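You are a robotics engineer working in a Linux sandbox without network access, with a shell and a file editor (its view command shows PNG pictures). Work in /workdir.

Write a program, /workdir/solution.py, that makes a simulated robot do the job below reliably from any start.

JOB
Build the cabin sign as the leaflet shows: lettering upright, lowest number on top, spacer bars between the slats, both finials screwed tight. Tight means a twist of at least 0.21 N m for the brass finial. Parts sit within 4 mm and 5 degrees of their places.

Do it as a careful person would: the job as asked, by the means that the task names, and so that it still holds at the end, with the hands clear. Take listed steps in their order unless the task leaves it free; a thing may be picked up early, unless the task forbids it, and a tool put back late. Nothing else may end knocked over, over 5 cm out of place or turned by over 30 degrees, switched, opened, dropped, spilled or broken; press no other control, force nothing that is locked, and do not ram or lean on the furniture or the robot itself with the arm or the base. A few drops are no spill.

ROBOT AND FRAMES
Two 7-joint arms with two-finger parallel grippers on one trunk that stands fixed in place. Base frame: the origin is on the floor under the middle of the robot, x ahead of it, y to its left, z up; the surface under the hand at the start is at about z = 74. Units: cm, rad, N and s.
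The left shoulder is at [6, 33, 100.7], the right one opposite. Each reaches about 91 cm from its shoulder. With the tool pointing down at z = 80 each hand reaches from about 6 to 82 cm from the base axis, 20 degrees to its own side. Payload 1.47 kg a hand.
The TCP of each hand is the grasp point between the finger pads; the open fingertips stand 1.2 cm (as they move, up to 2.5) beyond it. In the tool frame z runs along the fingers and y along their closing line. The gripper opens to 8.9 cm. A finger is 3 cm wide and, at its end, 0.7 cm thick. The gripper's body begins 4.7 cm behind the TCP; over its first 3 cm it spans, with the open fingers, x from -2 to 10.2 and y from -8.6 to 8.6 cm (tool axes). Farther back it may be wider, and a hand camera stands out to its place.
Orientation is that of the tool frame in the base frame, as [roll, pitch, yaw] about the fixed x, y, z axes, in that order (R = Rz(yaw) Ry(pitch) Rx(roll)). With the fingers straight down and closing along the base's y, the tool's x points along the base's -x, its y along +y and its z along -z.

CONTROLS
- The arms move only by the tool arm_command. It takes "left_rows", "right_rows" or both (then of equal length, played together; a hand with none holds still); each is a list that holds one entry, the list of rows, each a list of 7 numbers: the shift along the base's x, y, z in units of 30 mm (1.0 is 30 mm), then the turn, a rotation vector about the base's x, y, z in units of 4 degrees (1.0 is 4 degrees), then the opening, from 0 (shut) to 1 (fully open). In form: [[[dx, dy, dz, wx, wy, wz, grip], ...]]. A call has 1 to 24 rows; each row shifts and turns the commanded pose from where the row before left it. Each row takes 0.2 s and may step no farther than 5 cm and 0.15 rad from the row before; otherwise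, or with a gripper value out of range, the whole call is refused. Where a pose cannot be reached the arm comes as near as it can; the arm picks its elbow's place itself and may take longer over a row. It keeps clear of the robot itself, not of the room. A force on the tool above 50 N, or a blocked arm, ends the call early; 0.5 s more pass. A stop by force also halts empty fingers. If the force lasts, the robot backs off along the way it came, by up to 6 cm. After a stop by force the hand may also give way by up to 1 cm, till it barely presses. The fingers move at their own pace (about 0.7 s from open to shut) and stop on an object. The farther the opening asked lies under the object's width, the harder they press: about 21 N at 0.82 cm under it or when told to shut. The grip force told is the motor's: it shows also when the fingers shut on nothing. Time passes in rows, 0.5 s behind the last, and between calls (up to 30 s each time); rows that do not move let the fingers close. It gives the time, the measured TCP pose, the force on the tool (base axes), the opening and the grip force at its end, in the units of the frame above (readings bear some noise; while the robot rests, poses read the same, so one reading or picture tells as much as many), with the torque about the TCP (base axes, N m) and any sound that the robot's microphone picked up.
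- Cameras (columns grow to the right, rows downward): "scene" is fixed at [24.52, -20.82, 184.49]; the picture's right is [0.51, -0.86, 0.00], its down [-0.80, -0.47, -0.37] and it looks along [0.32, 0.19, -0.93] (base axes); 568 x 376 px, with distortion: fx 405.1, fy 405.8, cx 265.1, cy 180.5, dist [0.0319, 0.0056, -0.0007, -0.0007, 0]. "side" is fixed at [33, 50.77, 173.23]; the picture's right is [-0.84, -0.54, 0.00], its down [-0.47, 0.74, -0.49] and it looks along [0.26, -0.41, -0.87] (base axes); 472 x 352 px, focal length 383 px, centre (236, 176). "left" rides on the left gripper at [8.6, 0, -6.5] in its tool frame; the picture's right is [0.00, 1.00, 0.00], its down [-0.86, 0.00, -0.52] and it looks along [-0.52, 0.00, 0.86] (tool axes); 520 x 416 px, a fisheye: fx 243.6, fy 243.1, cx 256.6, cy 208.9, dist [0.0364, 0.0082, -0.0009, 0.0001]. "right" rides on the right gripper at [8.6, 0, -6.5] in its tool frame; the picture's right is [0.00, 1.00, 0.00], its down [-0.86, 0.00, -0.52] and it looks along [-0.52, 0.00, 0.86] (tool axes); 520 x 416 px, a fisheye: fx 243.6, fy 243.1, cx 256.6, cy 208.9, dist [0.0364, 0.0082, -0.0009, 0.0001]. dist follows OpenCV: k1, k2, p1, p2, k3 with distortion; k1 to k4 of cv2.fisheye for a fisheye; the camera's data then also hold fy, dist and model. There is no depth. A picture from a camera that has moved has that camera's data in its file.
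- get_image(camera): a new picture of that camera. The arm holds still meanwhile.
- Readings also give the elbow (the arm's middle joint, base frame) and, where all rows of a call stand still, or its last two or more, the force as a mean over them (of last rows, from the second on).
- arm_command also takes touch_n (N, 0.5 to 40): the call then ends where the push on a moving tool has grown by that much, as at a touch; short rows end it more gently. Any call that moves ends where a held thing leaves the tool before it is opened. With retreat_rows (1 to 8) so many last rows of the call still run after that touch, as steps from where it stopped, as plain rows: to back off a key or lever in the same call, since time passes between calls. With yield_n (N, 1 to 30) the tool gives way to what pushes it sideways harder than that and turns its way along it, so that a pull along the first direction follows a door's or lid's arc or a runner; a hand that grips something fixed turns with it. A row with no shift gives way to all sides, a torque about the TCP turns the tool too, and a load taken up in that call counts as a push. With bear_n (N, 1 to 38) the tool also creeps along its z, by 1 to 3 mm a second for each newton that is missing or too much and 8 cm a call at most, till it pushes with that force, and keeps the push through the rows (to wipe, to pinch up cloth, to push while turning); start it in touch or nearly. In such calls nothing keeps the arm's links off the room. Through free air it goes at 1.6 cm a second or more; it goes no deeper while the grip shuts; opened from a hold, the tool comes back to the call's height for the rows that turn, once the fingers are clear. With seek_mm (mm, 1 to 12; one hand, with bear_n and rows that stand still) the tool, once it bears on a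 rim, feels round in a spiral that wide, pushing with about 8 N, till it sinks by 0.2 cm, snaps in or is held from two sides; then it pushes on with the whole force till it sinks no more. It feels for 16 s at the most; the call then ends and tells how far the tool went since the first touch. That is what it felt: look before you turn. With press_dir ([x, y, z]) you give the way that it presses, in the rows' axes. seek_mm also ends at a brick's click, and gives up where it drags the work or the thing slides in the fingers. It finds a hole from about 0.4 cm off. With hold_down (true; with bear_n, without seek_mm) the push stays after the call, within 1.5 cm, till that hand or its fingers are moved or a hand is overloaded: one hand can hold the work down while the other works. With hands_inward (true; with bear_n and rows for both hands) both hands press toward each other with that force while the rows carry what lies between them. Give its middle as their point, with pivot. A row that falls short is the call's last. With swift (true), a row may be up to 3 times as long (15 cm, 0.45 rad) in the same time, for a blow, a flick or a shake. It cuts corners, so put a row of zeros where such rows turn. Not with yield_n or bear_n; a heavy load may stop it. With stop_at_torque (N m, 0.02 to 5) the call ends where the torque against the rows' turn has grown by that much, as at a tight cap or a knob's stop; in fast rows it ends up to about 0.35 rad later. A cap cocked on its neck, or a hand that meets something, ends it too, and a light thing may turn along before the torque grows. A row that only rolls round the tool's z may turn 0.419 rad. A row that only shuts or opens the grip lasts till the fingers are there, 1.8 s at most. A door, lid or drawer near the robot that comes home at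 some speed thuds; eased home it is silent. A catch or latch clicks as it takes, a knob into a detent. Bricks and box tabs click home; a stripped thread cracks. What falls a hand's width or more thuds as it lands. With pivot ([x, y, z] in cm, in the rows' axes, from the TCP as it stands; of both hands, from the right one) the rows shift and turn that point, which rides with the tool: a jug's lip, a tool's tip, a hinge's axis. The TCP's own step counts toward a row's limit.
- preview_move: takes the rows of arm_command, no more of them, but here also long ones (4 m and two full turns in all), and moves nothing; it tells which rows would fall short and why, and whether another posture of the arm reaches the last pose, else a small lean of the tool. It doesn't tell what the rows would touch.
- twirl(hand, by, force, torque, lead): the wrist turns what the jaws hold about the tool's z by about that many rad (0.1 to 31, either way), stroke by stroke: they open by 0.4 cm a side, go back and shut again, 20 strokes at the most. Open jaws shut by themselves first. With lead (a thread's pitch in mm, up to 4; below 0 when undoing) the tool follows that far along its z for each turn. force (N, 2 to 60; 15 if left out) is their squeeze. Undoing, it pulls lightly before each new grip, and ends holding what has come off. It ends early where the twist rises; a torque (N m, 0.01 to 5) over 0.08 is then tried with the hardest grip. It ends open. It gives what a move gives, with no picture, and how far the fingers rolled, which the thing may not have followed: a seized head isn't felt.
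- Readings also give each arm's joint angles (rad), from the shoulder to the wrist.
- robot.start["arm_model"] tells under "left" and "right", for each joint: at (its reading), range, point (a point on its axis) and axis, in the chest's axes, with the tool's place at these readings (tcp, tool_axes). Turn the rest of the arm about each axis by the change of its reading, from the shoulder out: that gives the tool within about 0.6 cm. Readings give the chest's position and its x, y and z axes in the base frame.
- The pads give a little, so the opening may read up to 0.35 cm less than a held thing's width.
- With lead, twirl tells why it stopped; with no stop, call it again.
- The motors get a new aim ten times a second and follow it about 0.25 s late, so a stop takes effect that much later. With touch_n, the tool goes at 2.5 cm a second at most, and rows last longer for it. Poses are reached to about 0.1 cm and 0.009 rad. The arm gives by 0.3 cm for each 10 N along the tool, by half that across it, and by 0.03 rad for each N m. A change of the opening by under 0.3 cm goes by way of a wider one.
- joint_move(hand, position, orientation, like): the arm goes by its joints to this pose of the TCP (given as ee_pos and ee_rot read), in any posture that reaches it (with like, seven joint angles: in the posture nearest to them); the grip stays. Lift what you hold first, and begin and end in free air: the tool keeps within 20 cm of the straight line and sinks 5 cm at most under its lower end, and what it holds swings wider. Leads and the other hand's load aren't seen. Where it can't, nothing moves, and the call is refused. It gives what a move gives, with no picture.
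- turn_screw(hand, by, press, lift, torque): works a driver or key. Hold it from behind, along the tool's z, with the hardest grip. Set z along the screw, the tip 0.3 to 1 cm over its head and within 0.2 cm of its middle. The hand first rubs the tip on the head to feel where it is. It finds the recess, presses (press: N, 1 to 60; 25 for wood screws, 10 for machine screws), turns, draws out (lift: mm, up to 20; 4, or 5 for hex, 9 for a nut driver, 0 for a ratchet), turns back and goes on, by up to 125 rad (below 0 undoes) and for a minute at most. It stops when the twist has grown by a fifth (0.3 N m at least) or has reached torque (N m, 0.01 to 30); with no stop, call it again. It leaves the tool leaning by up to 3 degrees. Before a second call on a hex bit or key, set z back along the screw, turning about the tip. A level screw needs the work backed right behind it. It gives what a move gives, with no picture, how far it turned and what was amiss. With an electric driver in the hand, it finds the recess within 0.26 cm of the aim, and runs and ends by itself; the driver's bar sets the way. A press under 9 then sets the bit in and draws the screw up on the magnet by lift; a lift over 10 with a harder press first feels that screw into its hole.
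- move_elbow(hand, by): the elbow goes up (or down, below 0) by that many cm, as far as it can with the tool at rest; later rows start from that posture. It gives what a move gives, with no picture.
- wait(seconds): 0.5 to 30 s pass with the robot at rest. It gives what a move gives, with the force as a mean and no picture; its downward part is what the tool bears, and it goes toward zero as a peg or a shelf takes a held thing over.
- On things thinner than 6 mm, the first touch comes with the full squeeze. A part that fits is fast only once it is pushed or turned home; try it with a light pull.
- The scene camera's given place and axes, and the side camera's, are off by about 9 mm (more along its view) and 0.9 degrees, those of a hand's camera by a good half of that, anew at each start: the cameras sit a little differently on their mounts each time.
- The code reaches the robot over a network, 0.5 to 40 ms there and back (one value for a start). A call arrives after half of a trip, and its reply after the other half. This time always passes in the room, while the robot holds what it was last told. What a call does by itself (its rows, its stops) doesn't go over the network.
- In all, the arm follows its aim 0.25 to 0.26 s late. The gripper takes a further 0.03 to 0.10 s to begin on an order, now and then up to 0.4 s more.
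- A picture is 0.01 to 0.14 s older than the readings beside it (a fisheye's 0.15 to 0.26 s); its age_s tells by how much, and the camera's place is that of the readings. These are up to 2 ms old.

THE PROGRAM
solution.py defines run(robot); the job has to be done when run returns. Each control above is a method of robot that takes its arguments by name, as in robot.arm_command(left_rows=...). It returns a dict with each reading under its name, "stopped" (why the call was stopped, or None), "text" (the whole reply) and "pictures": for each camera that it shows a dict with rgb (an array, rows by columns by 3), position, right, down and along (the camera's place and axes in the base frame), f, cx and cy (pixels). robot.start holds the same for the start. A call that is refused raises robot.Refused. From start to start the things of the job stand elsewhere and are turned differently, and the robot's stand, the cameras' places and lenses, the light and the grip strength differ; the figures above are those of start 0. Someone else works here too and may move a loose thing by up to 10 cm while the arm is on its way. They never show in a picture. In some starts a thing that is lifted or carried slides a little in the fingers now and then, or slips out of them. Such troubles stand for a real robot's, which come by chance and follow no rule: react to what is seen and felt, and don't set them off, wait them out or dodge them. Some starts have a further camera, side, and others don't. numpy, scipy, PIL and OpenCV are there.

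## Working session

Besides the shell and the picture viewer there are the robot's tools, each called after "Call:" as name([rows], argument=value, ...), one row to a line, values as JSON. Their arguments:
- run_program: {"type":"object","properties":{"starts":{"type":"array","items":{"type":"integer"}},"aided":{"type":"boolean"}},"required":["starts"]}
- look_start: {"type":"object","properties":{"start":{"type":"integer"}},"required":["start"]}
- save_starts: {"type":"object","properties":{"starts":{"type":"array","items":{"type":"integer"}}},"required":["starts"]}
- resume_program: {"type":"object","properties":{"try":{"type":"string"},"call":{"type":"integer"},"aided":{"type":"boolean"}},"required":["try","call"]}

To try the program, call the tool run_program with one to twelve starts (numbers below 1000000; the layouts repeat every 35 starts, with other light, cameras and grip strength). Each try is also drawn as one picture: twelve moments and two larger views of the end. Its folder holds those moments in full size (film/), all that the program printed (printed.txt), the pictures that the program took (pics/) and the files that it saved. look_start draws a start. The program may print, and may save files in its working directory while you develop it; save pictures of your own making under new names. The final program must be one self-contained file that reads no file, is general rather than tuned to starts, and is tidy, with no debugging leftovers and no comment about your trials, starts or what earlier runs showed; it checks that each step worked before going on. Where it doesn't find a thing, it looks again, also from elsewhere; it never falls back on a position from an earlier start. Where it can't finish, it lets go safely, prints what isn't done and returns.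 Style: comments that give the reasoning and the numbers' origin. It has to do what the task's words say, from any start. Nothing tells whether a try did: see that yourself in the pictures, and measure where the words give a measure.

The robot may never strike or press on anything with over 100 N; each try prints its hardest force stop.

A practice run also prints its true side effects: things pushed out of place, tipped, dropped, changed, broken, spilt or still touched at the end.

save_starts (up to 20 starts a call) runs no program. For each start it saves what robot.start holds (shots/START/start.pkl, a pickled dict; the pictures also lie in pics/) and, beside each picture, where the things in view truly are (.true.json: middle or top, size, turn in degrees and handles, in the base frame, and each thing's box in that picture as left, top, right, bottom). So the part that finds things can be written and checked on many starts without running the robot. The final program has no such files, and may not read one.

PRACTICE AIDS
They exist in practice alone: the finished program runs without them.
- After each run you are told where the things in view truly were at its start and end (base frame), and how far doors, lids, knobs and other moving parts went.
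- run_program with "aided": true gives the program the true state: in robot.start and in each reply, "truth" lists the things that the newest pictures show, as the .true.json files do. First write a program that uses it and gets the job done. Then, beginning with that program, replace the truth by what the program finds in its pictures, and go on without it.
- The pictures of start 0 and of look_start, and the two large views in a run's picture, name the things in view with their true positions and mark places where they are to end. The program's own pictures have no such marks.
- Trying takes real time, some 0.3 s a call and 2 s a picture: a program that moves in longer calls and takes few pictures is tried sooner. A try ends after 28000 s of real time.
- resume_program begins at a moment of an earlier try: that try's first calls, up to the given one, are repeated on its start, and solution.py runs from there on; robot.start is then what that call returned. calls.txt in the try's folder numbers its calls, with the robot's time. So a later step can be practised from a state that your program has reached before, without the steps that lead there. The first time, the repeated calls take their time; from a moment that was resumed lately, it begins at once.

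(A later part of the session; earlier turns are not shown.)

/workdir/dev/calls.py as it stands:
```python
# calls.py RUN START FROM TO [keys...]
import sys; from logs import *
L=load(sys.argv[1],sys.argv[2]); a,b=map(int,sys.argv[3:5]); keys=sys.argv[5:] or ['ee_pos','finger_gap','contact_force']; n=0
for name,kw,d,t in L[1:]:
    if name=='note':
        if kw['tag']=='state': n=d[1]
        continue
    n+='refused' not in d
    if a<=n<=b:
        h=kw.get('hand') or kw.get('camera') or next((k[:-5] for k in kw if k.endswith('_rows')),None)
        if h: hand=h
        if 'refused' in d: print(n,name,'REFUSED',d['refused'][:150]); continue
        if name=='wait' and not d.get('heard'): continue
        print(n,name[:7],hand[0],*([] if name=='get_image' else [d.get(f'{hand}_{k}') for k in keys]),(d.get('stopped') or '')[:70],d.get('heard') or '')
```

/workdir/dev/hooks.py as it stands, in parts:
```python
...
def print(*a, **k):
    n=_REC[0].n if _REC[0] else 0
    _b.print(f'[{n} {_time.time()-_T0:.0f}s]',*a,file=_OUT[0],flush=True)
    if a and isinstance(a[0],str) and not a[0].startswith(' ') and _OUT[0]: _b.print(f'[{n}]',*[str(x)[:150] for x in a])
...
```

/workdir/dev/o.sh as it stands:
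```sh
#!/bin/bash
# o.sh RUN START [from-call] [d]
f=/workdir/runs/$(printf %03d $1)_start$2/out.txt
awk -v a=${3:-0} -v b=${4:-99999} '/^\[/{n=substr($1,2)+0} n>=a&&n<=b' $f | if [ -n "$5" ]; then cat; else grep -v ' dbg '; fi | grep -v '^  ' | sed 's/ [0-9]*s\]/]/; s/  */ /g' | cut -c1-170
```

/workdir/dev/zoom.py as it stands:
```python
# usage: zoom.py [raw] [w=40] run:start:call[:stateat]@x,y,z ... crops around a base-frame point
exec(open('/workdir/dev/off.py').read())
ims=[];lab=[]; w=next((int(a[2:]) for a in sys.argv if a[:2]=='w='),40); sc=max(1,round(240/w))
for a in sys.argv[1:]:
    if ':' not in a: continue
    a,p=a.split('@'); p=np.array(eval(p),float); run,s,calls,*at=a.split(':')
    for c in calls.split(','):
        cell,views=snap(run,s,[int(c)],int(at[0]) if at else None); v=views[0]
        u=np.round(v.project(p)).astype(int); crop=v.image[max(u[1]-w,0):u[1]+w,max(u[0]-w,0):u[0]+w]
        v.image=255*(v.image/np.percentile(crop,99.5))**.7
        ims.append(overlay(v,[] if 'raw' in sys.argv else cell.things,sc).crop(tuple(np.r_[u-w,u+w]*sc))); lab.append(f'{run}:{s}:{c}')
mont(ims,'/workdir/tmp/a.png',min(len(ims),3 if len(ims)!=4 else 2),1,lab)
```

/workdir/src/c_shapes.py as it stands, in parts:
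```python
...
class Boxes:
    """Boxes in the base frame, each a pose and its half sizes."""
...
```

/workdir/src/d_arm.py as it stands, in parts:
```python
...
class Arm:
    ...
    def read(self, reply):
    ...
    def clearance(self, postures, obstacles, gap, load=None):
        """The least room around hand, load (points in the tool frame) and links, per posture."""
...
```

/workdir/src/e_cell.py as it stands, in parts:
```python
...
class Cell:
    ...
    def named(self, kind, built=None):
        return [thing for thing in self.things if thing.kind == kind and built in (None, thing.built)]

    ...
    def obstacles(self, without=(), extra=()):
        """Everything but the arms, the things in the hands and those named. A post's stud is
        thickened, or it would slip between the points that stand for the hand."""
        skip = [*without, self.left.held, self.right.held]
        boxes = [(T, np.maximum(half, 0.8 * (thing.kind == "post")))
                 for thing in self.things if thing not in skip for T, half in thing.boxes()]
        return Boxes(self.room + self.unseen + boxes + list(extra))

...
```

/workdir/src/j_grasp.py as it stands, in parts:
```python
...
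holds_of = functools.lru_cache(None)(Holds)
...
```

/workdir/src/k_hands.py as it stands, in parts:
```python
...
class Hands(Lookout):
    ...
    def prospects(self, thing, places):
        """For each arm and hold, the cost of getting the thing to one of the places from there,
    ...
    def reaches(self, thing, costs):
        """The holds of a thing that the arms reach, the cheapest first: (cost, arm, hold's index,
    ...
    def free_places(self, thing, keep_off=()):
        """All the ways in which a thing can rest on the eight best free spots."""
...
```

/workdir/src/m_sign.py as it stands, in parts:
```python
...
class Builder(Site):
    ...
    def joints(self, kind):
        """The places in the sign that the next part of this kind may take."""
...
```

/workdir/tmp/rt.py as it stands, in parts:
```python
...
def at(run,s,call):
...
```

```bash
cd /workdir && cat src/m_sign.py; dev/o.sh 028 69 480 700
```

```text
# --------------------------------------------------------------------------------------
# Building the sign.
# --------------------------------------------------------------------------------------
# The leaflet's order. The highest number goes in first, so that the lowest ends on top.
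BOTTOM_UP = sorted(SLATS, key=SLATS.get, reverse=True)
ORDER = ["post", "post", BOTTOM_UP[0], *(kind for slat in BOTTOM_UP[1:] for kind in ("spacer", slat)),
         "rail", "finial", "finial"]
# The joints take a part from 0.1 to 0.15 cm off, and the pictures may be off by a little more.
# So after two misses the aim is varied in steps of that size, along and across the pads.
DITHERS = 0.16 * np.array([(0, 0), (0, 0), (-1, 0), (1, 0), (0, 1), (0, -1), (0, 0), (-1, 1),
                           (1, -1), (-1, -1), (1, 1), (-2, 0), (2, 0), (0, 0)])
PITCH = 1.0  # mm: the studs are M6
TIGHT = 0.24  # N m: the 0.21 asked for, and the noise of the reading
TWIST = 0.33  # N m: what the finials are tightened to; the pads slip on the ball at 0.3 to 0.4


class Builder(Site):
    def mortises(self):
        return [Joint([self.plinth], (end * SPAN, 0, PLINTH[2] / 2),
                      pose(POST_HEIGHT / 2 * Z, axes(Z, -end * X)), TENON_LENGTH) for end in (-1, 1)]

    def joints(self, kind):
        """The places in the sign that the next part of this kind may take."""
        posts, top = self.named("post", built=True), POST_HEIGHT / 2
        if kind == "post":
            joints = self.mortises()
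        elif kind == "finial":
            sunk = STUD_LENGTH - RAIL[2]
            seats = [pose((BALL_HEIGHT - sunk) * Z, rot(k * 30 * DEG * Z)) for k in range(12)]
            tips = [pose(carry(mortise.T, (top + STUD_LENGTH) * Z)) for mortise in self.mortises()]
            joints = [Joint([Thing("stud", tip, level=True)], np.zeros(3), seat, sunk, screwed=True)
                      for tip in tips for seat in seats]
        else:
            half = SHAPES[kind].half[2]
            if kind == "rail":
                mouth, entry = (top + STUD_LENGTH) * Z, STUD_LENGTH
            else:
                stack = sum(2 * part.shape.half[2] for part in self.things
                            if part.built and part.kind in (*SLATS, "spacer"))
                mouth, entry = ((POST_WIDTH - GROOVE_DEPTH) / 2, 0, top), POST_HEIGHT - stack
            # Slats are lettered on both faces, and the other bars have no right way up.
            rolls = {"spacer": (0, 90, 180, 270), "rail": (0, 180)}.get(kind, [0])
            seats = [pose((half - entry) * Z, rot(yaw * Z) @ rot(roll * DEG * X))
                     for yaw in (0, np.pi) for roll in rolls]
            joints = [Joint(posts, mouth, seat, entry) for seat in seats]
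        return [joint for joint in joints
                if all(apart(joint.T, part.T)[0] > 1 for part in self.named(kind, built=True))]

    def watch(self, thing, joint, postures):
        """Gives the other hand's camera a view of the joint, out of the working arm's way. It
        looks along the closing line: a part can only slide across that, and the working
        hand's own camera is poor at telling that direction. It also faces a post's groove,
        to make sure of that, and keeps off directions that were no help, as in a glare."""
        arm, bar = thing.holder, len(joint.mates) > 1
        postures = list(np.linspace(*postures, 4))
        if joint.screwed:
            postures += [np.r_[postures[0][:6], roll] for roll in np.arange(-3, 3, 0.4)]

        def wish(out):
            return (5 * np.abs(out[:, 2] - (0.7 if bar else 0.5))
                    - (5 if joint.screwed else 2.5) * np.minimum(np.abs(out @ arm.tool[:3, 1]), 0.8)
                    - 4 * (thing.kind == "post") * np.minimum(out @ thing.T[:3, 0], 0.5)
                    + 3 * sum(out @ tried > 0.93 for tried in thing.watched_from))

        spots = np.vstack([joint.mouths + rise * Z for rise in (-1, 0.5, 2)])
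        try:
            self.aim_camera(arm.other, spots, 26 if bar else 21, wish,
                            [box for q in postures for box in arm.boxes(q)])
            thing.watched_from.append(unit((arm.other.tool @ MOUNT)[:3, 3] - spots.mean(0)))
        except NoWay:
            self.park(arm.other)

    def see_mates(self, joint, views):
        for mate in self.named("rail") if joint.screwed else joint.mates:
            if mate.kind == "post":  # start from its mortise, so that errors don't add up
                mate.local = min((mortise.T for mortise in self.mortises()),
                                 key=functools.partial(apart, mate.T))
            if not track(mate, views, self.things):
                raise Trouble(f"the {mate} is not where it was")
            if joint.screwed:  # a stud is too small to be tracked on its own
                spot_stud(*joint.mates, mate, views)
                fit(joint.mates, views, self.things, (4, 2.5))

    def measure(self, thing, joint):
        """Measures a part in the hand and its mates in the same pictures."""
        views, depth = [self.look(arm) for arm in self.arms], foot_depth(thing)
        self.check_hold(thing, views)
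        self.see_mates(joint, views)
        fit([thing, *joint.mates], views, self.things, (3, 2, 1.5), nudge=True)
        if joint.screwed:
            straighten(thing, depth)
        print("   off", *joint.misses(thing), "turn", rotvec((inv(joint.T) @ thing.T)[:3, :3]) / DEG, "hold", thing.local[:3, 3], "mouths", *joint.mouths[:, :2])

    def fit_in(self, thing, joint, postures):
        """Takes a part in the hand to its joint, feels it in, and leaves it seated."""
        arm, planned = thing.holder, joint.tool(thing, 0)

        def line_up(height, aside=0):
            if strayed(planned, joint.tool(thing, 0)):
                raise Trouble(f"the {thing} has shifted in the fingers")
            arm.correct(shifted(joint.tool(thing, height), aside))

        self.travel(arm, joint.tool(thing, joint.hover), postures[1], postures)
        self.watch(thing, joint, postures)
        self.measure(thing, joint)
        if strayed(planned, joint.tool(thing, 0)):
            return
        planned = joint.tool(thing, 0)
        line_up(joint.hover)
        for attempt, (along, across) in enumerate(DITHERS):
            line_up(joint.entry + (2.4 if joint.screwed else 0.6))  # lower, a foot hides the stud
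            if attempt % 5 == 3:
                self.watch(thing, joint, postures)
            self.measure(thing, joint)
            aside = along * np.cross(Z, arm.aim[:3, 1]) + across * arm.aim[:3, 1]
            line_up(joint.entry + 0.3, aside)
            print("   at 0.3", *joint.misses(thing))
            weight = arm.weigh() if joint.screwed else None
            arm.line(shifted(arm.aim, -1.0 * Z), pace=0.1, touch_n=TOUCH)
            print("   entered", *joint.misses(thing), arm.force, arm.moment)
            if joint.screwed:
                height = joint.misses(thing)[0, 2]
                if height > -0.22:  # it sinks by 0.45 cm where it meets the stud's middle
                    straighten(thing, foot_depth(thing) + height)
                elif self.start_thread(thing, weight):
                    return self.tighten(arm, thing)
            else:
                self.measure(thing, joint)  # a bar that is caught by one end tips in the fingers
                if joint.misses(thing)[:, 2].max() < -0.35:
                    return self.seat(thing, joint)
            print(f"the {thing} did not go in; trying again")
            self.ease_out(thing, joint)
        raise Trouble(f"the {thing} does not go into its place")

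    @staticmethod
    def ease_out(thing, joint):
        arm, rise = thing.holder, 0.5 - joint.misses(thing)[:, 2].min()
        arm.line(shifted(arm.aim, max(rise, 0.3) * Z), pace=0.3, touch_n=SNAG)

    def seat(self, thing, joint):
        """Lowers a part that has entered until it is borne, lets go, and sees how it sits."""
        arm = thing.holder
        for _ in range(5):
            if thing.T[2, 3] < joint.T[2, 3] + 0.8 or not arm.line(joint.tool(thing, 0.4), pace=0.5, touch_n=TOUCH):
                arm.line(joint.tool(thing, -0.25), pace=0.15, touch_n=TOUCH)
            arm.feel_hold()
            print("   seat", arm.force, arm.moment, thing.T[:3, 3] - joint.T[:3, 3])
            if thing.T[2, 3] < joint.T[2, 3] + 0.3:
                break
            self.measure(thing, joint)  # it rubs on the way, or has slid in the fingers
            goal = joint.tool(thing, thing.T[2, 3] - joint.T[2, 3] + 0.2)
            if not strayed(arm.tool, goal):
                arm.correct(goal)
        else:
            raise Trouble(f"the {thing} sticks on its way down")
        self.let_go(thing, joint.hover)
        self.confirm(thing, joint)
        if thing.kind == "rail":  # plumb is reckoned from the plinth, which may have crept
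            print("   plinth was", self.plinth.T[:3, 3], self.plinth.T[:2, 0] * 100)
            self.seek(self.plinth)
            print("   plinth is", self.plinth.T[:3, 3], self.plinth.T[:2, 0] * 100)

    def confirm(self, thing, joint, views=()):
        """Looks whether a part that has been let go sits in its place, the right way round."""
        thing.local, thing.level, thing.built = joint.T, False, True
        views = views or [self.look(arm) for arm in self.arms]
        if not joint.screwed:
            self.see_mates(joint, views)
        there = track(thing, views, self.things)
        if there and not orient(thing, views, self.things) and thing.kind == "post":
            views += self.circle(carry(thing.T, CORNERS * thing.shape.half), 27, 1, facing=joint.T[:3, 0])
            there = orient(thing, views, self.things)
        thing.built = thing.sure = there and joint.seats(thing)
        print("   built", thing.built, thing.T[:3, 3] - joint.T[:3, 3], rotvec((inv(joint.T) @ thing.T)[:3, :3]) / DEG)
        if not thing.built:
            raise Trouble(f"the {thing} is not seen to sit in its place")
        thing.local, thing.level = joint.T, True

    @staticmethod
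    def start_thread(finial, weight):
        """Turns a finial that sits on its stud as far as the wrist goes, with a light push.
        The thread has taken if a short lift then raises the post too, which weighs over 1 N.
        Until then the fingers must not open."""
        def roll_to(ahead, **options):
            foot = carry(finial.T, -BALL_HEIGHT * Z) - arm.tool[:3, 3]
            return arm.roll(arm.chain.turn_ahead(arm.q) - ahead, 0.3, pivot=foot.tolist(), **options)

        def holds_fast():
            arm.line(shifted(arm.aim, 0.4 * Z), pace=0.1)
            taken = arm.weigh() > weight + 0.8
            print("   pull", weight, arm.force)
            arm.line(shifted(arm.aim, -0.3 * Z), pace=0.1)
            return taken

        arm = finial.holder
        start = arm.chain.turn_ahead(arm.q)
        arm.line(arm.aim, rest=2, bear_n=4)
        cocked = roll_to(0.3, bear_n=4, stop_at_torque=0.15)
        if not cocked and holds_fast():
            return True
        print("   no thread", cocked)
        roll_to(start, bear_n=1.5)
        return holds_fast()

    def tighten(self, arm, finial):
        """Runs a started finial down until it is tight, with its post held plumb: the mortise
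        lets the post's top lean by 0.7 cm, and the finial would clamp it like that."""
        joint = min(self.joints("finial"), key=lambda joint: apart(joint.T, finial.T))
        height, down = joint.T[2, 3] + 1.0, axes(-Z, arm.tool[:3, 0])
        # The finial is taken anew by its middle, so that the wrist turns about the stud.
        finial.pass_to(None)
        arm.fingers(2 * BALL_RADIUS + 1.6)
        arm.correct(pose((*finial.T[:2, 3], height), down))
        arm.fingers(0)
        stopped = arm.line(pose((*joint.T[:2, 3], height), down), pace=0.1, touch_n=2 * TOUCH)
        print("   plumb", stopped, finial.T[:3, 3] - joint.T[:3, 3], arm.tool[:3, 3] - joint.T[:3, 3], arm.force)
        for _ in range(6):  # a call gives two and a half turns, and the thread takes about six
            reply = arm.call("twirl", hand=arm.side, by=31, torque=TWIST, lead=PITCH)
            print("   twirl", reply["stopped"], reply.get("fingers rolled"), reply.get("heard"), arm.tool[:3, 3] - joint.T[:3, 3])
            if reply["stopped"]:
                break
        arm.aim, arm.grip = arm.tool.copy(), arm.gap / FULL_GAP
        arm.fingers(2 * BALL_RADIUS + 1.6)
        self.draw_off(arm, 4.0)
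        # A weak grip slips before the twist asked for, and the reply then tells at how much.
        reason = str(reply["stopped"])
        slipped = re.search(r"at about ([\d.]+) N m", reason)
        twist = float(slipped[1]) if slipped else TWIST * ("torque asked" in reason)
        if twist < TIGHT:
            raise Trouble("the finial is not tight yet")
        print(f"the finial is tightened to {twist} N m")
        self.confirm(finial, joint)

    def retighten(self, finial, joint):
        """Goes back to a finial that was left on its stud without being tight."""
        holds = holds_of("finial")
        for arm in self.arms:
            for _, k, _, postures in self.endings(arm, finial, holds.T, holds.width, [joint]):
                self.travel(arm, shifted(joint.T @ holds.T[k], joint.hover * Z), postures[1], postures)
                return self.tighten(arm, finial)
        raise Trouble("no hand can get at the finial on its stud")

    def lying_on(self, thing):
        """The loose parts that would be lifted along with a thing."""
        above = np.vstack([thing.skin(step=0.6) + rise * Z for rise in (1, 2.5, 4, 6)])
        return [part for part in self.loose if part is not thing
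                and part.T[2, 3] > thing.T[2, 3] and Boxes(part.boxes()).distance(above).min() < -0.4]

    def mount(self, kind):
        """Fits one part of this kind, or else makes room for that."""
        parts = sorted(self.named(kind, built=False), key=lambda part:
                       (not part.holder, len(self.lying_on(part)), norm(part.T[:2, 3])))
        for part, joint in itertools.product(parts, self.joints(kind)):
            if joint.screwed and not part.holder and apart(part.T, joint.T)[0] < 1.5:
                return self.retighten(part, joint)
        site = Boxes([self.sign_box(POST_WIDTH)])
        in_way = [arm.held for arm in self.arms if arm.held] or self.lying_on(parts[0]) or [
            part for part in self.loose if site.distance(part.skin()).min() < 0]
        if in_way and in_way[0].kind != kind:
            return self.put_aside(in_way[0])
        if not self.named("post", built=True):  # only an empty plinth can be towed
            if not in_way:
                self.prepare_site()
            elif in_way[0].holder and self.next_pull(CLEARING_COST) is not None:
                return self.put_aside(in_way[0])
        joints = self.joints(kind)
        for part in in_way[:1] or parts:
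            try:
                return self.bring(part, joints, self.fit_in)
            except NoWay as reason:
                print(reason)
                if part.holder:
                    return self.put_aside(part, bound_for=joints)
        # It lies too awkwardly or is hemmed in: move it, or failing that a neighbour.
        reach = Boxes(parts[0].boxes())
        near = [part for part in self.loose if reach.distance(part.skin()).min() < 5]
        for part in sorted(near, key=lambda part: reach.distance(part.skin()).mean()):
            with contextlib.suppress(NoWay):
                return self.put_aside(part, bound_for=joints * (part.kind == kind))
            if part.holder:
                raise Trouble(f"the {part} cannot be set down")
        self.handled, parts[0].sure = parts[0], False
        self.drag(parts[0])

    def recover(self):
        """Gets both hands clear and finds out anew where the thing last handled is."""
        for arm in self.arms:
            arm.call("wait", seconds=1.0)  # what has fallen comes to rest
            arm.aim = arm.tool.copy()
            if arm.held and arm.gap < 0.5:
                arm.held.sure = False
                arm.held.pass_to(None)
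            if arm.held:
                self.lift(arm, 0.5)
            elif arm.clearance(arm.q, self.obstacles(), arm.gap)[0] < 1.5:
                self.draw_off(arm, STAND_OFF)
        thing = self.handled if self.handled in self.loose else self.plinth
        views = self.seek(thing)
        # It may have dropped into its place, or have been there all along.
        if thing.kind == self.to_do()[0] != "finial":
            found, level = thing.T, thing.level
            for joint in self.joints(thing.kind):
                shift, turn = apart(found, joint.T)
                if shift < 1 and turn < 0.5:
                    with contextlib.suppress(Trouble):
                        return self.confirm(thing, joint, views)
            thing.local, thing.level = found, level

    def to_do(self):
        """The kinds of the parts that are still to be fitted, in their order."""
        kinds = list(ORDER)
        for part in self.things:
            if part.built:
                kinds.remove(part.kind)
        return kinds

    def build(self):
        setbacks, upset = collections.Counter(), False
        while self.to_do():
            setbacks[len(self.to_do())] += 1
            if max(setbacks.values()) > 24:
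                raise Trouble("the same step has been tried again and again")
            try:
                if self.unseen:
                    self.survey()
                elif upset:
                    self.recover()
                else:
                    CHECKPOINT(self, self.to_do()[0])
                    self.mount(self.to_do()[0])
                upset = False
            except Trouble as trouble:
                print(f"{trouble}")
                setbacks[len(self.to_do())] += 6 * isinstance(trouble, Lost)
                upset = True

    def clear_away(self):
        """Leaves both hands empty and clear of the work."""
        for arm in self.arms:
            with contextlib.suppress(Trouble):
                if arm.held:
                    self.put_aside(arm.held)
        for arm in self.arms * 2:  # one arm may have to make way for the other
            with contextlib.suppress(Trouble):
                self.park(arm)


def run(robot):
    builder = Builder(robot)
    RESTORE(builder)
    try:
        builder.build()
        print("the sign is built")
    except Trouble as trouble:
        missing = ", ".join(str(Thing(kind, None)) for kind in builder.to_do())
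        print(f"giving up, since {trouble}; not fitted: {missing}")
    builder.clear_away()dev/o.sh: line 3: printf: 028: invalid octal number
awk: fatal: cannot open file `/workdir/runs/002_start69/out.txt' for reading: No such file or directory
```

```bash
cd /workdir && cat dev/o.sh; dev/o.sh 28 69 470 700 | cut -c1-220; ls runs/028_start69 | head -20
```

```text
#!/bin/bash
# o.sh RUN START [from-call] [d]
f=/workdir/runs/$(printf %03d $1)_start$2/out.txt
awk -v a=${3:-0} -v b=${4:-99999} '/^\[/{n=substr($1,2)+0} n>=a&&n<=b' $f | if [ -n "$5" ]; then cat; else grep -v ' dbg '; fi | grep -v '^  ' | sed 's/ [0-9]*s\]/]/; s/  */ /g' | cut -c1-170
[472] no hand can take the finial to its place
[488] off [-0.09 0.05 2.17] turn [ 0.36 0.01 -0.25] hold [-0.02 0.04 1.12] mouths [43.13 -6.07]
[492] off [ 0.06 -0. 2.37] turn [-0.35 -0.06 -0.27] hold [-0.02 0.05 1.12] mouths [43.11 -6.06]
[493] at 0.3 [ 0.01 -0.02 0.33]
[495] entered [-0.01 0.02 -0.41] [0.4 0. 0.3] [-0.02 -0.1 -0.01]
[499] pull 0.75 [-0.24 -0.16 -2.88]
[504] plumb None [ 0.14 -0.07 0.5 ] [-0.09 0.03 0.99] [ 0.5 -0.2 0.2]
[505] twirl None 15.708 None [0.04 0. 0.85]
[506] twirl None 15.708 None [ 0.06 -0.1 0.61]
[507] twirl the twist at the wrist rose to the torque asked for 1.466 None [0.05 0.03 0.6 ]
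[509] the finial is tightened to 0.33 N m
[512] built True [ 0.01 -0.03 0.08] [ 0. -0.07 -0. ]
[512] == checkpoint finial
[512] no hand can take the finial to its place
[512] there is no room to draw the finial out
[524] review finial [74.58 19.91 75.39] False lost
[524] == checkpoint finial
[534] no hand can take the finial to its place
[534] there is no room to draw the finial out
[546] review finial [74.58 19.95 75.4 ] False lost
[546] == checkpoint finial
[555] no hand can take the finial to its place
[555] there is no room to draw the finial out
[566] review finial [74.58 19.94 75.4 ] False lost
[566] == checkpoint finial
[576] no hand can take the finial to its place
[576] there is no room to draw the finial out
[587] review finial [74.56 19.94 75.38] False lost
[587] == checkpoint finial
[597] no hand can take the finial to its place
[597] there is no room to draw the finial out
[608] review finial [74.58 19.93 75.38] False lost
[608] == checkpoint finial
[618] no hand can take the finial to its place
[618] there is no room to draw the finial out
[629] review finial [74.57 19.95 75.38] False lost
[629] == checkpoint finial
[638] no hand can take the finial to its place
[638] there is no room to draw the finial out
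[649] review finial [74.58 19.94 75.39] False lost
[649] == checkpoint finial
[659] no hand can take the finial to its place
[659] there is no room to draw the finial out
[670] review finial [74.55 19.93 75.39] False lost
[670] == checkpoint finial
[680] no hand can take the finial to its place
[680] there is no room to draw the finial out
[680] Traceback (most recent call last):
RuntimeError: dev cap

[680] CRASH RuntimeError('dev cap')
[680] end; cpu 406 s, wall 1678 s
calls.txt
film
film.png
log.pkl
out.txt
pics
printed.txt
solution.py
```

```bash
cd /workdir && dev/o.sh 28 69 400 480 | cut -c1-220; cd dev && python zoom.py w=40 28:69:519,521,523:524@74.6,19.9,75.4 2>&1 | tail -3; python calls.py 28 69 512 524 | cut -c1-200
```

```text
[409] off [0.13 0.33 2.17] [0.1 0.34 2.22] turn [-0.25 -0.11 0.05] hold [0.4 0.03 1.96] mouths [43.09 -6.07] [47.83 19.5 ]
[413] off [-0.06 0.15 0.67] [0.01 0.13 0.73] turn [ 0.19 -0.13 -0.16] hold [0.37 0.03 1.98] mouths [43.05 -6.07] [47.8 19.49]
[414] at 0.3 [ 0.04 -0.13 0.21] [ 0.07 -0.13 0.25]
[415] entered [-0.05 -0.13 -0.82] [-0.02 -0.13 -0.78] [ 1.2 0.2 -1. ] [ 0.03 -0.02 0.01]
[418] off [-0.05 -0.07 -0.79] [ 0.01 -0.08 -0.75] turn [ 0.13 -0.09 -0.12] hold [0.37 0.03 1.97] mouths [43.06 -6.1 ] [47.83 19.44]
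[420] seat [-0.2 0.4 0.5] [-0.06 0.01 0.03] [-0.04 -0.08 0.01]
[425] built True [-0.01 -0.08 -0. ] [-0. -0.02 -0.16]
[425] plinth was [45.43 6.64 75.79] [18.47 98.28]
[438] review plinth [45.44 6.72 75.79] True lost
[438] plinth is [45.44 6.72 75.79] [18.45 98.28]
[438] == checkpoint finial
[447] the finial has slipped out of the fingers
[462] review finial [74.58 19.92 75.52] False lost
[462] == checkpoint finial
[472] no hand can take the finial to its place
512 get_ima r  
515 joint_m l [63.51, 9.68, 102.24] 4.51 [-0.2, 0.0, -0.3]  
516 arm_com l [63.52, 9.82, 102.29] 8.88 [0.9, -0.5, -0.8]  
518 get_ima l  
519 joint_m l [72.45, 44.64, 94.12] 8.88 [-0.4, -0.5, 0.8]  
521 get_ima l  
522 joint_m l [51.24, 33.14, 91.37] 8.88 [-0.5, 1.0, 0.2]  
524 get_ima l  
```

```bash
cd /workdir && cat tmp/rt.py; cat src/b_kin.py; cat src/d_arm.py
```

```text
exec(open('/workdir/dev/off.py').read())
def at(run,s,call):
    c,_=snap(run,s,[call]); n=0
    for name,kw,d,t in load(run,s)[1:]:
        if name=='note' or 'refused' in d: continue
        n+=1
        if n>call: break
        if name!='get_image':
            for a in c.arms: a.read(d); a.aim=a.tool.copy()
    return c
if __name__=='__main__':
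  for call in (79,161):
    c=at(19,42,call)
    for a in c.arms:
        print(a.side,a.held,a.tool[:3,3],a.tool[:3,2],a.q,a.gap)
    print(c.plinth.T[:3,3],c.middle)

# --------------------------------------------------------------------------------------
# Kinematics of one arm, from robot.start["arm_model"].
# --------------------------------------------------------------------------------------
class Chain:
    def __init__(self, model, chest):
        self.at = np.array(model["at"])
        self.low, self.high = np.array(model["range"]).T
        self.points = carry(chest, model["point"])
        self.axes = unit(np.array(model["axis"]) @ chest[:3, :3].T)
        self.tool = chest @ pose(model["tcp"], rot(rotvec(np.array(model["tool_axes"]).T)))
        self.shoulder = self.points[0]
        self.cross = skew(self.axes)
        self.hand = np.sign(self.axes[6] @ self.tool[:3, 2])  # the two wrists count oppositely

    def forward(self, q):
        """For N postures: the tool poses, and a point on each joint's axis and that axis."""
        change = np.atleast_2d(q) - self.at
        n = len(change)
        R, t = np.tile(np.eye(3), (n, 1, 1)), np.zeros((n, 3))
        points, ways = np.empty((n, 7, 3)), np.empty((n, 7, 3))
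        for j, K in enumerate(self.cross):
            points[:, j], ways[:, j] = R @ self.points[j] + t, R @ self.axes[j]
            a = change[:, j, None, None]
            R = R @ (np.eye(3) + np.sin(a) * K + (1 - np.cos(a)) * (K @ K))
            t = points[:, j] - R @ self.points[j]
        T = np.tile(np.eye(4), (n, 1, 1))
        T[:, :3, :3], T[:, :3, 3] = R @ self.tool[:3, :3], R @ self.tool[:3, 3] + t
        return T, points, ways

    def solve(self, goals, seeds=None):
        """Postures for N tool poses, and which of them reach their pose.

        Joint 3 stays as in the seed (0 by default: elbow on top), which leaves six joints
        for damped Newton steps. Seeded postures are not wrapped, so that they stay on the
        seed's side of the joints' ends."""
        goals = np.reshape(goals, (-1, 4, 4))
        if seeds is None:
            q = np.tile([0.0, 0.2, 0.0, 1.6, 0.0, 1.3, 0.0], (len(goals), 1))
            wrist = goals[:, :3, 3] - 25.0 * goals[:, :3, 2] - self.shoulder
            q[:, 0] = np.arctan2(wrist[:, 1], wrist[:, 0]) * np.sign(self.axes[0, 2])
            T, _, ways = self.forward(q)
            x, wanted = T[:, :3, 0], goals[:, :3, 0]
            q[:, 6] = np.arctan2((np.cross(x, wanted) * ways[:, 6]).sum(1), (x * wanted).sum(1))
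        else:
            q = np.array(np.broadcast_to(seeds, (len(goals), 7)))
        lever = 25.0  # cm that weigh as much as a radian: about the length of the hand
        miss = np.full(len(q), np.inf)
        for _ in range(24):
            busy = miss > 0.005
            if not busy.any():
                break
            T, points, ways = self.forward(q[busy])
            turn = rotvec(goals[busy, :3, :3] @ T[:, :3, :3].transpose(0, 2, 1))
            error = np.hstack([goals[busy, :3, 3] - T[:, :3, 3], lever * turn])
            J = np.concatenate([np.cross(ways, T[:, None, :3, 3] - points), lever * ways], 2)
            J[:, 2] = 0
            miss[busy] = norm(error)
            damping = (0.05 + 0.5 * miss[busy])[:, None, None] * np.eye(7)
            step = np.linalg.solve(J @ J.transpose(0, 2, 1) + damping, J @ error[..., None])
            q[busy] += step[..., 0] / np.maximum(1, np.abs(step).max(1) / 0.6)
        if seeds is None:
            q[:, ::2] = wrap(q[:, ::2])
        return q, miss < 0.05

    def turn_ahead(self, q):
        """How far the wrist can still turn clockwise, per posture."""
        return (self.high[6] - self.low[6]) / 2 - self.hand * (q[..., 6] - (self.high[6] + self.low[6]) / 2)

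    @staticmethod
    def cramped(q):
        """Which postures are so tightly folded that joint_move may choose another instead."""
        return (q[..., 1] < -1.35) | (q[..., 3] > 2.8) | (q[..., 5] < 0.1)

    def room(self, q):
        """The least distance of any joint from its ends, per posture."""
        return np.minimum(q - self.low, self.high - q).min(-1)


# --------------------------------------------------------------------------------------
# The hand's bulk, and one arm's plain moves.
# --------------------------------------------------------------------------------------
FULL_GAP = 8.9
FINGER_HALF_WIDTH = 1.5
TIP = 2.45  # fingertips beyond the TCP at openings up to 4 cm
TOUCH = 3.5  # N; six times the noise of the force reading
SNAG = 12.0  # N; far more than any part weighs


class Trouble(Exception):
    """A step did not go as planned. Whoever catches this looks again and tries anew."""


class NoWay(Trouble):
    """No way to do a step was found. Nothing has been disturbed."""


class Lost(Trouble):
    """A thing was not found anywhere on the bench."""


@functools.lru_cache(None)
def hand_boxes(gap):
    """The hand as boxes in the tool frame, the six boxes of the fingers first."""
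    # The fingers ride on 5.5 cm links: tips 1.2 cm beyond the TCP when open, 2.5 at most.
    tip = np.sqrt(5.5 ** 2 - (3.55 - (FULL_GAP - gap) / 2) ** 2) - 3.0
    g, w = gap / 2, FINGER_HALF_WIDTH
    pieces = [((-w, g, tip - 1.8), (w, g + 0.75, tip)),
              ((-w, g, tip - 4.2), (w, g + 1.35, tip - 1.8)),
              ((-w, g, tip - 5.8), (w, g + 2.1, tip - 4.2)),
              ((-1.3, g + 0.5, tip - 9.8), (1.3, g + 4.3, tip - 5.8))]
    boxes = [box_between(np.multiply(a, (1, side, 1)), np.multiply(b, (1, side, 1)))
             for a, b in pieces for side in (1, -1)]
    camera = rot(-31 * DEG * Y)
    return boxes + [box_between((-2.4, -5.2, -7.0), (2.4, 5.2, -4.7)),
                    box_between((-3.2, -5.2, -10.0), (3.2, 5.2, -7.0)),
                    box_between((-3.8, -5.6, -19.0), (3.8, 5.6, -10.0)),
                    box_between((-6.1, -1.7, -11.9), (-3.9, 1.7, -8.1)),
                    (pose((9.4, 0, -7.9), camera), np.array([1.6, 1.8, 1.5])),
                    (pose((5.8, 0, -10.6), camera), np.array([2.8, 0.7, 0.6]))]


@functools.lru_cache(None)
def hand_skin(gap):
    """Points on the hand, and the room that each needs: little for fingers, which work
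    close to things, more for the body, whose points lie farther apart."""
    groups = [skin(box, 1.0 if k < 6 else 2.2) for k, box in enumerate(hand_boxes(gap))]
    needs = [np.full(len(group), 0.0 if k < 6 else 0.5) for k, group in enumerate(groups)]
    return np.vstack(groups), np.concatenate(needs)


def tenth(value):
    return round(float(value), 1)


class Arm:
    # Radii that hold the upper arm, the forearm's two stretches, wrist and flange, and the
    # elbow's housing and the forearm's strut, which stand out sideways.
    LINK_RADII = np.array([8.5, 8.0, 7.0, 6.5, 5.0, 5.5, 4.5])

    def __init__(self, robot, side):
        self.robot, self.side = robot, side
        start = robot.start
        chest = pose(start["chest position"], rot(rotvec(np.array(start["chest axes"]).T)))
        self.chain = Chain(start["arm_model"][side], chest)
        self.bias = np.zeros(3)  # from the pose readings to where the hand camera puts the tool
        self.sightings = []
        self.read(start)
        self.aim = self.tool.copy()  # the commanded pose, from which rows count
        self.grip = 1.0
        self.held = None
        self.camera = Camera(start["pictures"][side])
        self.settled = True
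        self.other = None

    def read(self, reply):
        def value(name):
            return np.array(reply[f"{self.side}_{name}"], float)

        turn = Rotation.from_euler("xyz", value("ee_rot")).as_matrix()
        self.tool = pose(value("ee_pos") + self.bias, turn)
        self.q, self.gap = value("joint angles"), float(value("finger_gap"))
        self.force = value("mean force" if f"{self.side}_mean force" in reply else "contact_force")
        self.moment = value("moment")

    def locate(self, given):
        """Takes the tool's pose from the camera's, since things are measured against that.
        It differs from the plain reading by a constant in the tool's axes, where the mount is
        not as documented, and by one in the base's. Least squares tells the two apart."""
        tool, R = given @ inv(MOUNT), self.tool[:3, :3]
        self.sightings.append(np.c_[R, np.eye(3), tool[:3, 3] - self.tool[:3, 3] + self.bias,
                                    rotvec(tool[:3, :3] @ R.T)])
        rows = np.vstack([*self.sightings, 0.2 * np.eye(3, 8, 3)])
        mount = small_move(np.linalg.lstsq(rows[:, :6], rows[:, 6:], rcond=None)[0][:3].T.ravel())
        tool = self.camera.placed(given) @ inv(mount @ MOUNT)
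        change = tool[:3, 3] - self.tool[:3, 3]
        self.bias, self.aim, self.tool = self.bias + change, shifted(self.aim, change), tool

    def call(self, control, **arguments):
        try:
            reply = getattr(self.robot, control)(**arguments)
        except self.robot.Refused as refusal:
            raise NoWay(f"{control} was refused: {refusal}") from refusal
        self.read(reply)
        self.settled = control == "wait"
        return reply

    def skeleton(self, q):
        """For N postures: the tool poses, and both ends of each of the seven links."""
        T, points, ways = self.chain.forward(q)
        elbow, wrist = points[:, 3], points[:, 4]
        bend = wrist + ways[:, 4] * ((elbow - wrist) * ways[:, 4]).sum(1)[:, None] * 0.7
        top, flange = (T[:, :3, 3] - back * T[:, :3, 2] for back in (25.0, 20.0))
        outward = ways * np.sign(self.chain.shoulder[1])  # the arms are mirror images
        housing, strut = 7.5 * outward[:, 3], 5.5 * outward[:, 5]
        return (T, np.stack([points[:, 0], elbow, bend, wrist, top, elbow, bend + strut], 1),
                np.stack([elbow, bend, wrist, top, flange, elbow + housing, wrist + strut], 1))

    def boxes(self, q=None, gap=None):
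        """Hand and links as boxes in the base frame, now or in another posture."""
        T, starts, ends = self.skeleton(self.q if q is None else q)
        tool = self.tool if q is None else T[0]
        hand = hand_boxes(tenth(self.gap if gap is None else gap))
        boxes = [(tool @ B, half) for B, half in hand]
        for a, b, r in zip(starts[0], ends[0], 0.9 * self.LINK_RADII):
            frame = axes(b - a, np.cross(b - a, Z) + 0.01 * tool[:3, 0])
            boxes.append((pose((a + b) / 2, frame), np.array([r, r, norm(b - a) / 2 + 0.7 * r])))
        return boxes

    def clearance(self, postures, obstacles, gap, load=None):
        """The least room around hand, load (points in the tool frame) and links, per posture."""
        points, needs = hand_skin(tenth(gap))
        if load is not None:
            points, needs = np.vstack([points, load]), np.r_[needs, np.zeros(len(load))]
        share = np.linspace(0.2, 1, 5)[:, None, None]
        needs = np.r_[needs, np.tile(self.LINK_RADII, 5)]
        room = []
        for T, starts, ends in zip(*self.skeleton(postures)):
            links = (starts + share * (ends - starts)).reshape(-1, 3)
            room.append((obstacles.distance(np.vstack([carry(T, points), links])) - needs).min())
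        return np.array(room)

    def rows(self, steps, **options):
        """Plays steps of (shift, rotation vector), 24 to a call. Returns why it stopped."""
        rows = [[*map(float, shift / 3), *map(float, turn / (4 * DEG)), float(self.grip)]
                for shift, turn in steps]
        for first in range(0, len(rows), 24):
            reply = self.call("arm_command", **{f"{self.side}_rows": [rows[first:first + 24]]},
                              **options)
            if reply["stopped"]:
                self.aim = self.tool.copy()
                self.feel_hold()
                return reply["stopped"]
        return None

    def line(self, goal, pace=3.0, rest=0, **options):
        """A straight move, pace cm to a row, then so many rows at rest. Returns why it
        stopped early, if it did."""
        shift, turn = goal[:3, 3] - self.aim[:3, 3], rotvec(goal[:3, :3] @ self.aim[:3, :3].T)
        count = int(np.ceil(max(norm(shift) / pace, norm(turn) / 0.13, 0.1)))
        still = (np.zeros(3), np.zeros(3))
        stopped = self.rows([(shift / count, turn / count)] * count + [still] * rest, **options)
        if not stopped:
            self.aim, self.settled = goal.copy(), rest >= 2
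        elif "touch_n" in options:
            # After a touch the commanded pose stays on the line, level with the tool.
            way = unit(shift)
            self.aim = shifted(goal, way * np.dot(self.tool[:3, 3] - goal[:3, 3], way))
        return stopped

    def glide(self, goal, pace=3.0, rest=0):
        """A straight move through free air, which has to arrive."""
        stopped = self.line(goal, pace, rest)
        distance, angle = apart(self.tool, goal)
        if stopped or distance > 0.8 or angle > 0.05:
            self.aim = self.tool.copy()
            raise Trouble(stopped or f"the {self.side} hand fell short of a pose")

    def correct(self, goal):
        """A small move in free air that counts from the measured pose, which takes out the
        millimetre or so by which the arm misses its aim."""
        self.aim = self.tool.copy()
        self.glide(goal, pace=1.0, rest=2)

    def roll(self, angle, step, **options):
        """Turns about the tool's z, clockwise as seen from the wrist. Returns why it stopped."""
        count = int(abs(angle) / step + 0.999) or 1
        stopped = self.rows([(np.zeros(3), self.aim[:3, 2] * angle / count)] * count, **options)
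        self.aim = self.tool.copy()
        return stopped

    def weigh(self):
        """The downward force on the tool, to about 0.2 N."""
        self.call("wait", seconds=1.0)
        return -self.force[2]

    def feel_hold(self):
        if self.held and self.gap < 0.5:  # the thinnest part keeps the fingers 0.85 cm apart
            raise Trouble(f"the {self.held} has slipped out of the fingers")

    def swing(self, q, goal):
        """Goes by the joints to the posture q, in which the tool has the pose goal. Returns
        whether the robot accepted that."""
        angles = Rotation.from_matrix(goal[:3, :3]).as_euler("xyz")
        try:
            reply = self.call("joint_move", hand=self.side, like=q.tolist(),
                              position=(goal[:3, 3] - self.bias).tolist(), orientation=angles.tolist())
        except NoWay:
            return False
        self.aim = self.tool.copy() if reply["stopped"] else goal.copy()
        self.feel_hold()
        if reply["stopped"]:
            raise Trouble(reply["stopped"])
        return True

    def fingers(self, gap):
        """Opens to this gap, or grips with full force at 0."""
        if abs(gap / FULL_GAP - self.grip) > 0.005:
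            self.grip = float(np.clip(gap / FULL_GAP, 0, 1))
            self.line(self.aim)

    def settle(self):
        """Pictures are up to 0.26 s old, and the arm creeps on that long after a move."""
        if not self.settled:
            self.call("wait", seconds=0.5)

    def load(self):
        return self.held.skin(self.held.local) if self.held else None
```

```bash
cd /workdir && export OMP_NUM_THREADS=1 && cat > tmp/f1.py <<'EOF'
exec(open('/workdir/tmp/rt.py').read().split("if __name")[0])
c=at(28,69,534)
f=c.named('finial',built=False)[0]
print(f.T, c.middle)
for t in c.things: print(t.kind,t.T[:3,3],t.built)
for T,h in c.room: print(T[:3,3],h)
for places,name in ((c.joints('finial'),'joint'),(c.free_places(f),'free')):
    costs=c.prospects(f,places)
    print(name,{a.side:np.isfinite(costs[a]).sum() for a in c.arms})
    R=c.reaches(f,costs)
    print(len(R))
    holds=holds_of('finial')
    for cost,arm,k,tool,slant,(low,high) in R[:15]:
        rooms=[round(float(arm.clearance(np.array([low,high]),Boxes([b]),4.1).min()),1) for b in c.room]
        print(round(cost,2),arm.side,k,tool[:3,2].round(2),tool[:3,0].round(2),rooms, arm.clearance(np.array([low,high]),c.obstacles([f]),4.1).round(1))
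costs={a:np.zeros(len(holds.T)) for a in c.arms}
R=c.reaches(f,costs); print('all',len(R))
for cost,arm,k,tool,slant,(low,high) in R[:25]:
        rooms=[round(float(arm.clearance(np.array([low,high]),Boxes([b]),4.1).min()),1) for b in c.room]
        print(round(cost,2),arm.side,k,tool[:3,2].round(2),tool[:3,0].round(2),rooms, arm.clearance(np.array([low,high]),c.obstacles([f]),4.1).round(1))
EOF
python tmp/f1.py
```

```text
[[ 0.06 -0.05 -1.   74.58]
 [-0.    1.   -0.05 19.91]
 [ 1.    0.    0.06 75.39]
 [ 0.    0.    0.    1.  ]] [55.68  8.65  0.  ]
slat board [ 55.77 -22.71  74.4 ] False
spacer board [55.6  40.02 74.4 ] False
plinth [45.38  6.76 75.79] False
red [45.41  6.88 84.19] True
green [45.46  6.84 93.79] True
blue [45.41  6.82 79.39] True
finial [43.   -6.02 99.75] True
finial [74.58 19.91 75.39] False
spacer [45.36  6.83 91.39] True
spacer [45.39  6.85 81.79] True
spacer [45.37  6.86 86.59] True
rail [45.43  6.7  96.39] True
post [43.07 -5.95 86.7 ] True
post [47.79 19.57 86.69] True
black [45.42  6.82 88.99] True
[-2.5  0.  68. ] [17.5 48.   8. ]
[ -5.   0. 132.] [ 7.  5. 58.]
[74.68  8.65 71.  ] [43. 63.  3.]
[102.18  -7.35 122.  ] [15.5 30.  18. ]
[100.18  -6.35 169.  ] [17.5 60.  21. ]
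[119.18   8.65 125.  ] [ 6.5 90.  65. ]
[ 16.68 -72.1  115.  ] [51.   19.25 75.  ]
[83.89 40.02 84.31] [ 4.  24.5 17.5]
joint {'left': np.int64(48), 'right': np.int64(0)}
0
free {'left': np.int64(244), 'right': np.int64(272)}
58
2.18 left 753 [ 0.83  0.29 -0.48] [ 0.56 -0.41  0.72] [19.4, 19.4, -1.7, 15.1, 43.8, 36.2, 58.7, -2.1] [-4.7 -2.2]
2.22 left 752 [ 0.83  0.29 -0.48] [-0.56  0.41 -0.72] [19.4, 19.4, -3.3, 19.7, 43.8, 36.2, 58.7, -2.1] [-4.7 -2.2]
2.22 left 719 [ 0.83  0.39 -0.4 ] [ 0.56 -0.59  0.58] [19.2, 19.1, -2.5, 16.1, 44.8, 36.2, 56.0, -2.4] [-5.  -2.8]
2.27 left 718 [ 0.83  0.39 -0.4 ] [-0.56  0.59 -0.58] [19.2, 19.1, -3.4, 20.4, 44.8, 36.2, 56.0, -2.4] [-5.  -2.8]
2.42 left 5 [ 0.83  0.04 -0.55] [0.55 0.02 0.83] [18.7, 19.1, -0.6, 14.7, 48.3, 36.1, 62.0, -1.7] [-7.4 -7.6]
2.43 left 787 [ 0.83  0.17 -0.53] [ 0.56 -0.2   0.8 ] [19.5, 19.7, -1.2, 14.7, 43.3, 36.1, 61.8, -1.9] [-4.  -2.8]
2.46 left 786 [ 0.83  0.17 -0.53] [-0.56  0.2  -0.8 ] [19.5, 19.7, -3.5, 19.4, 43.3, 36.1, 61.8, -1.9] [-4.  -2.8]
2.47 left 39 [ 0.84 -0.09 -0.53] [0.54 0.25 0.81] [18.7, 19.7, -1.2, 14.8, 48.0, 36.0, 66.3, -1.8] [-6.  -6.3]
2.57 left 721 [ 0.65  0.53 -0.54] [ 0.76 -0.47  0.46] [19.1, 18.9, -2.0, 13.8, 43.0, 35.2, 52.4, -2.3] [-3.1 -0.2]
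2.64 left 720 [ 0.65  0.53 -0.54] [-0.76  0.47 -0.46] [19.1, 18.9, -2.0, 18.5, 43.0, 36.8, 52.4, -2.3] [-3.1 -0.2]
2.64 left 722 [ 0.65  0.53 -0.54] [-0.76  0.47 -0.46] [19.0, 18.9, -1.5, 17.5, 42.6, 35.9, 51.8, -2.4] [-2.6  0.5]
2.7 left 789 [ 0.66  0.22 -0.72] [ 0.75 -0.15  0.64] [19.6, 19.8, -1.3, 12.0, 41.3, 35.2, 60.6, -1.7] [-2.4  0.2]
2.75 left 755 [ 0.65  0.39 -0.65] [ 0.76 -0.32  0.57] [19.4, 19.4, -1.8, 12.5, 41.8, 35.2, 56.2, -2.0] [-2.9  0.3]
2.76 left 788 [ 0.66  0.22 -0.72] [-0.75  0.15 -0.64] [19.6, 19.8, -1.3, 17.4, 41.3, 36.8, 60.6, -1.7] [-2.4  0.2]
2.77 right 753 [ 0.83  0.29 -0.48] [ 0.56 -0.41  0.72] [15.5, 16.2, -1.7, 15.1, 48.5, 36.2, 14.9, -2.1] [-6.6 -2.8]
all 146
-0.36 left 15 [ 0.2   0.01 -0.98] [0.98 0.05 0.2 ] [19.2, 19.9, 0.1, 9.8, 35.7, 28.8, 65.8, -3.1] [-3.1  0.2]
-0.36 left 17 [ 0.2   0.01 -0.98] [0.98 0.05 0.2 ] [19.0, 19.9, 0.3, 9.2, 35.1, 27.6, 65.9, -4.0] [-4.  -0.7]
-0.35 left 49 [ 0.21 -0.24 -0.95] [0.97 0.11 0.19] [19.3, 20.2, -0.6, 9.8, 36.6, 28.9, 67.2, -3.2] [-3.2  0.2]
-0.35 left 51 [ 0.21 -0.24 -0.95] [0.97 0.11 0.19] [19.2, 20.2, -0.3, 9.2, 36.0, 27.8, 67.4, -4.1] [-4.1 -0.7]
-0.34 left 797 [ 0.19  0.26 -0.95] [ 0.98 -0.02  0.19] [18.9, 19.5, -0.6, 9.8, 36.4, 28.7, 59.3, -3.0] [-3.  -0.2]
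-0.33 left 799 [ 0.19  0.26 -0.95] [ 0.98 -0.02  0.19] [18.6, 19.5, -0.4, 9.2, 35.8, 27.5, 59.3, -4.0] [-4. -1.]
-0.33 left 53 [-0.05 -0.26 -0.97] [ 1.    0.05 -0.06] [18.2, 20.5, -0.2, 5.7, 34.2, 26.1, 67.5, -4.5] [-4.5 -3.1]
-0.33 left 11 [ 0.45  0.02 -0.89] [0.89 0.04 0.45] [19.6, 19.9, -0.3, 9.8, 40.4, 32.2, 65.6, -1.5] [-1.9  1.3]
-0.33 left 13 [ 0.45  0.02 -0.89] [0.89 0.04 0.45] [19.6, 19.9, 0.2, 8.7, 39.5, 31.1, 65.6, -2.2] [-2.2  1.2]
-0.32 left 19 [-0.06  0.   -1.  ] [ 1.    0.05 -0.06] [17.8, 20.1, 0.4, 4.6, 33.3, 26.0, 66.1, -4.5] [-4.5 -3. ]
-0.32 left 45 [ 0.46 -0.2  -0.87] [0.89 0.17 0.43] [19.6, 19.8, -1.0, 9.9, 41.2, 32.3, 66.9, -1.6] [-3.6  0. ]
-0.31 left 47 [ 0.46 -0.2  -0.87] [0.89 0.17 0.43] [19.6, 19.9, -0.5, 8.9, 40.3, 31.3, 67.1, -2.3] [-2.7  1.1]
-0.31 left 64 [-0.05 -0.26 -0.97] [ 0.06 -0.97  0.25] [17.7, 20.6, -0.2, 4.4, 34.2, 29.8, 64.5, -4.2] [-4.2 -1.6]
-0.31 left 65 [-0.05 -0.26 -0.97] [-0.06  0.97 -0.25] [17.7, 20.6, -0.2, 4.4, 34.2, 29.8, 69.7, -4.2] [-4.2 -1.6]
-0.31 left 793 [ 0.44  0.25 -0.86] [ 0.9  -0.09  0.43] [19.5, 19.6, -1.0, 9.8, 41.0, 32.0, 59.7, -1.8] [-1.8  1.6]
-0.31 left 55 [-0.05 -0.26 -0.97] [ 1.    0.05 -0.06] [17.7, 20.6, -0.3, 4.6, 34.1, 24.9, 67.7, -4.3] [-4.3 -4.1]
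-0.31 left 795 [ 0.44  0.25 -0.86] [ 0.9  -0.09  0.43] [19.4, 19.6, -0.5, 8.8, 40.1, 31.0, 59.6, -2.4] [-2.4  0.9]
-0.31 left 66 [-0.05 -0.26 -0.97] [ 0.06 -0.97  0.25] [17.7, 20.5, 0.1, 4.3, 33.9, 29.7, 63.4, -4.3] [-4.3 -1.5]
-0.31 left 67 [-0.05 -0.26 -0.97] [-0.06  0.97 -0.25] [17.7, 20.5, 0.1, 4.3, 33.9, 29.7, 68.5, -4.3] [-4.3 -1.5]
-0.3 left 83 [ 0.23 -0.47 -0.85] [0.97 0.17 0.17] [19.3, 20.5, -1.1, 10.8, 39.1, 29.1, 68.9, -3.7] [-3.7 -0.3]
-0.3 left 85 [ 0.23 -0.47 -0.85] [0.97 0.17 0.17] [19.1, 20.5, -0.9, 10.4, 38.5, 28.0, 69.2, -4.5] [-4.5 -1.3]
-0.28 left 87 [-0.03 -0.5  -0.87] [ 1.    0.05 -0.06] [18.1, 20.9, -0.8, 8.0, 36.9, 26.3, 69.3, -4.4] [-4.4 -3.6]
-0.28 left 763 [ 0.19  0.5  -0.85] [ 0.98 -0.08  0.17] [18.2, 19.1, -1.1, 10.5, 38.5, 28.7, 53.2, -2.1] [-2.1 -0.4]
-0.27 left 79 [ 0.47 -0.41 -0.78] [0.88 0.29 0.38] [19.6, 20.0, -1.5, 11.2, 43.4, 32.5, 68.3, -1.9] [-1.9  1.5]
-0.27 left 89 [-0.03 -0.5  -0.87] [ 1.    0.05 -0.06] [17.8, 21.0, -0.9, 6.9, 36.7, 25.1, 69.5, -4.5] [-4.5 -4.5]
```

View /workdir/tmp/a.png

```text
The path /workdir/tmp/a.png does not exist. Please provide a valid path.
```

```bash
cd /workdir/dev && export OMP_NUM_THREADS=1 && cat see.py | head -40; python see.py raw 28:69:518,521,524 ; ls -la /workdir/tmp/a.png
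```

```text
# usage: see.py [c] [x2] run:start:call,call[:stateat] ...   -> tmp/a.png
exec(open('/workdir/dev/off.py').read())
ims=[];lab=[]; cls='c' in sys.argv; sc=next((float(a[1:]) for a in sys.argv[1:] if a[0]=='x'),1)
for a in sys.argv[1:]:
    if ':' not in a: continue
    run,s,calls,*at=a.split(':')
    for c in calls.split(','):
        cell,views=snap(run,s,[int(c)],int(at[0]) if at else None)
        for v in views:
            ims.append(overlay(v,[] if 'raw' in sys.argv else cell.things,sc)); lab.append(f'{run}:{s}:{c}')
            if cls: ims.append(overlay(v,[],sc,True)); lab.append('')
mont(ims,'/workdir/tmp/a.png',min(len(ims),max(1,int(3.3/sc)) if not cls else (4 if sc<1 else 2)),1,lab)
-rw-r--r-- 1 agent agent 667079 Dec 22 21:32 /workdir/tmp/a.png
```

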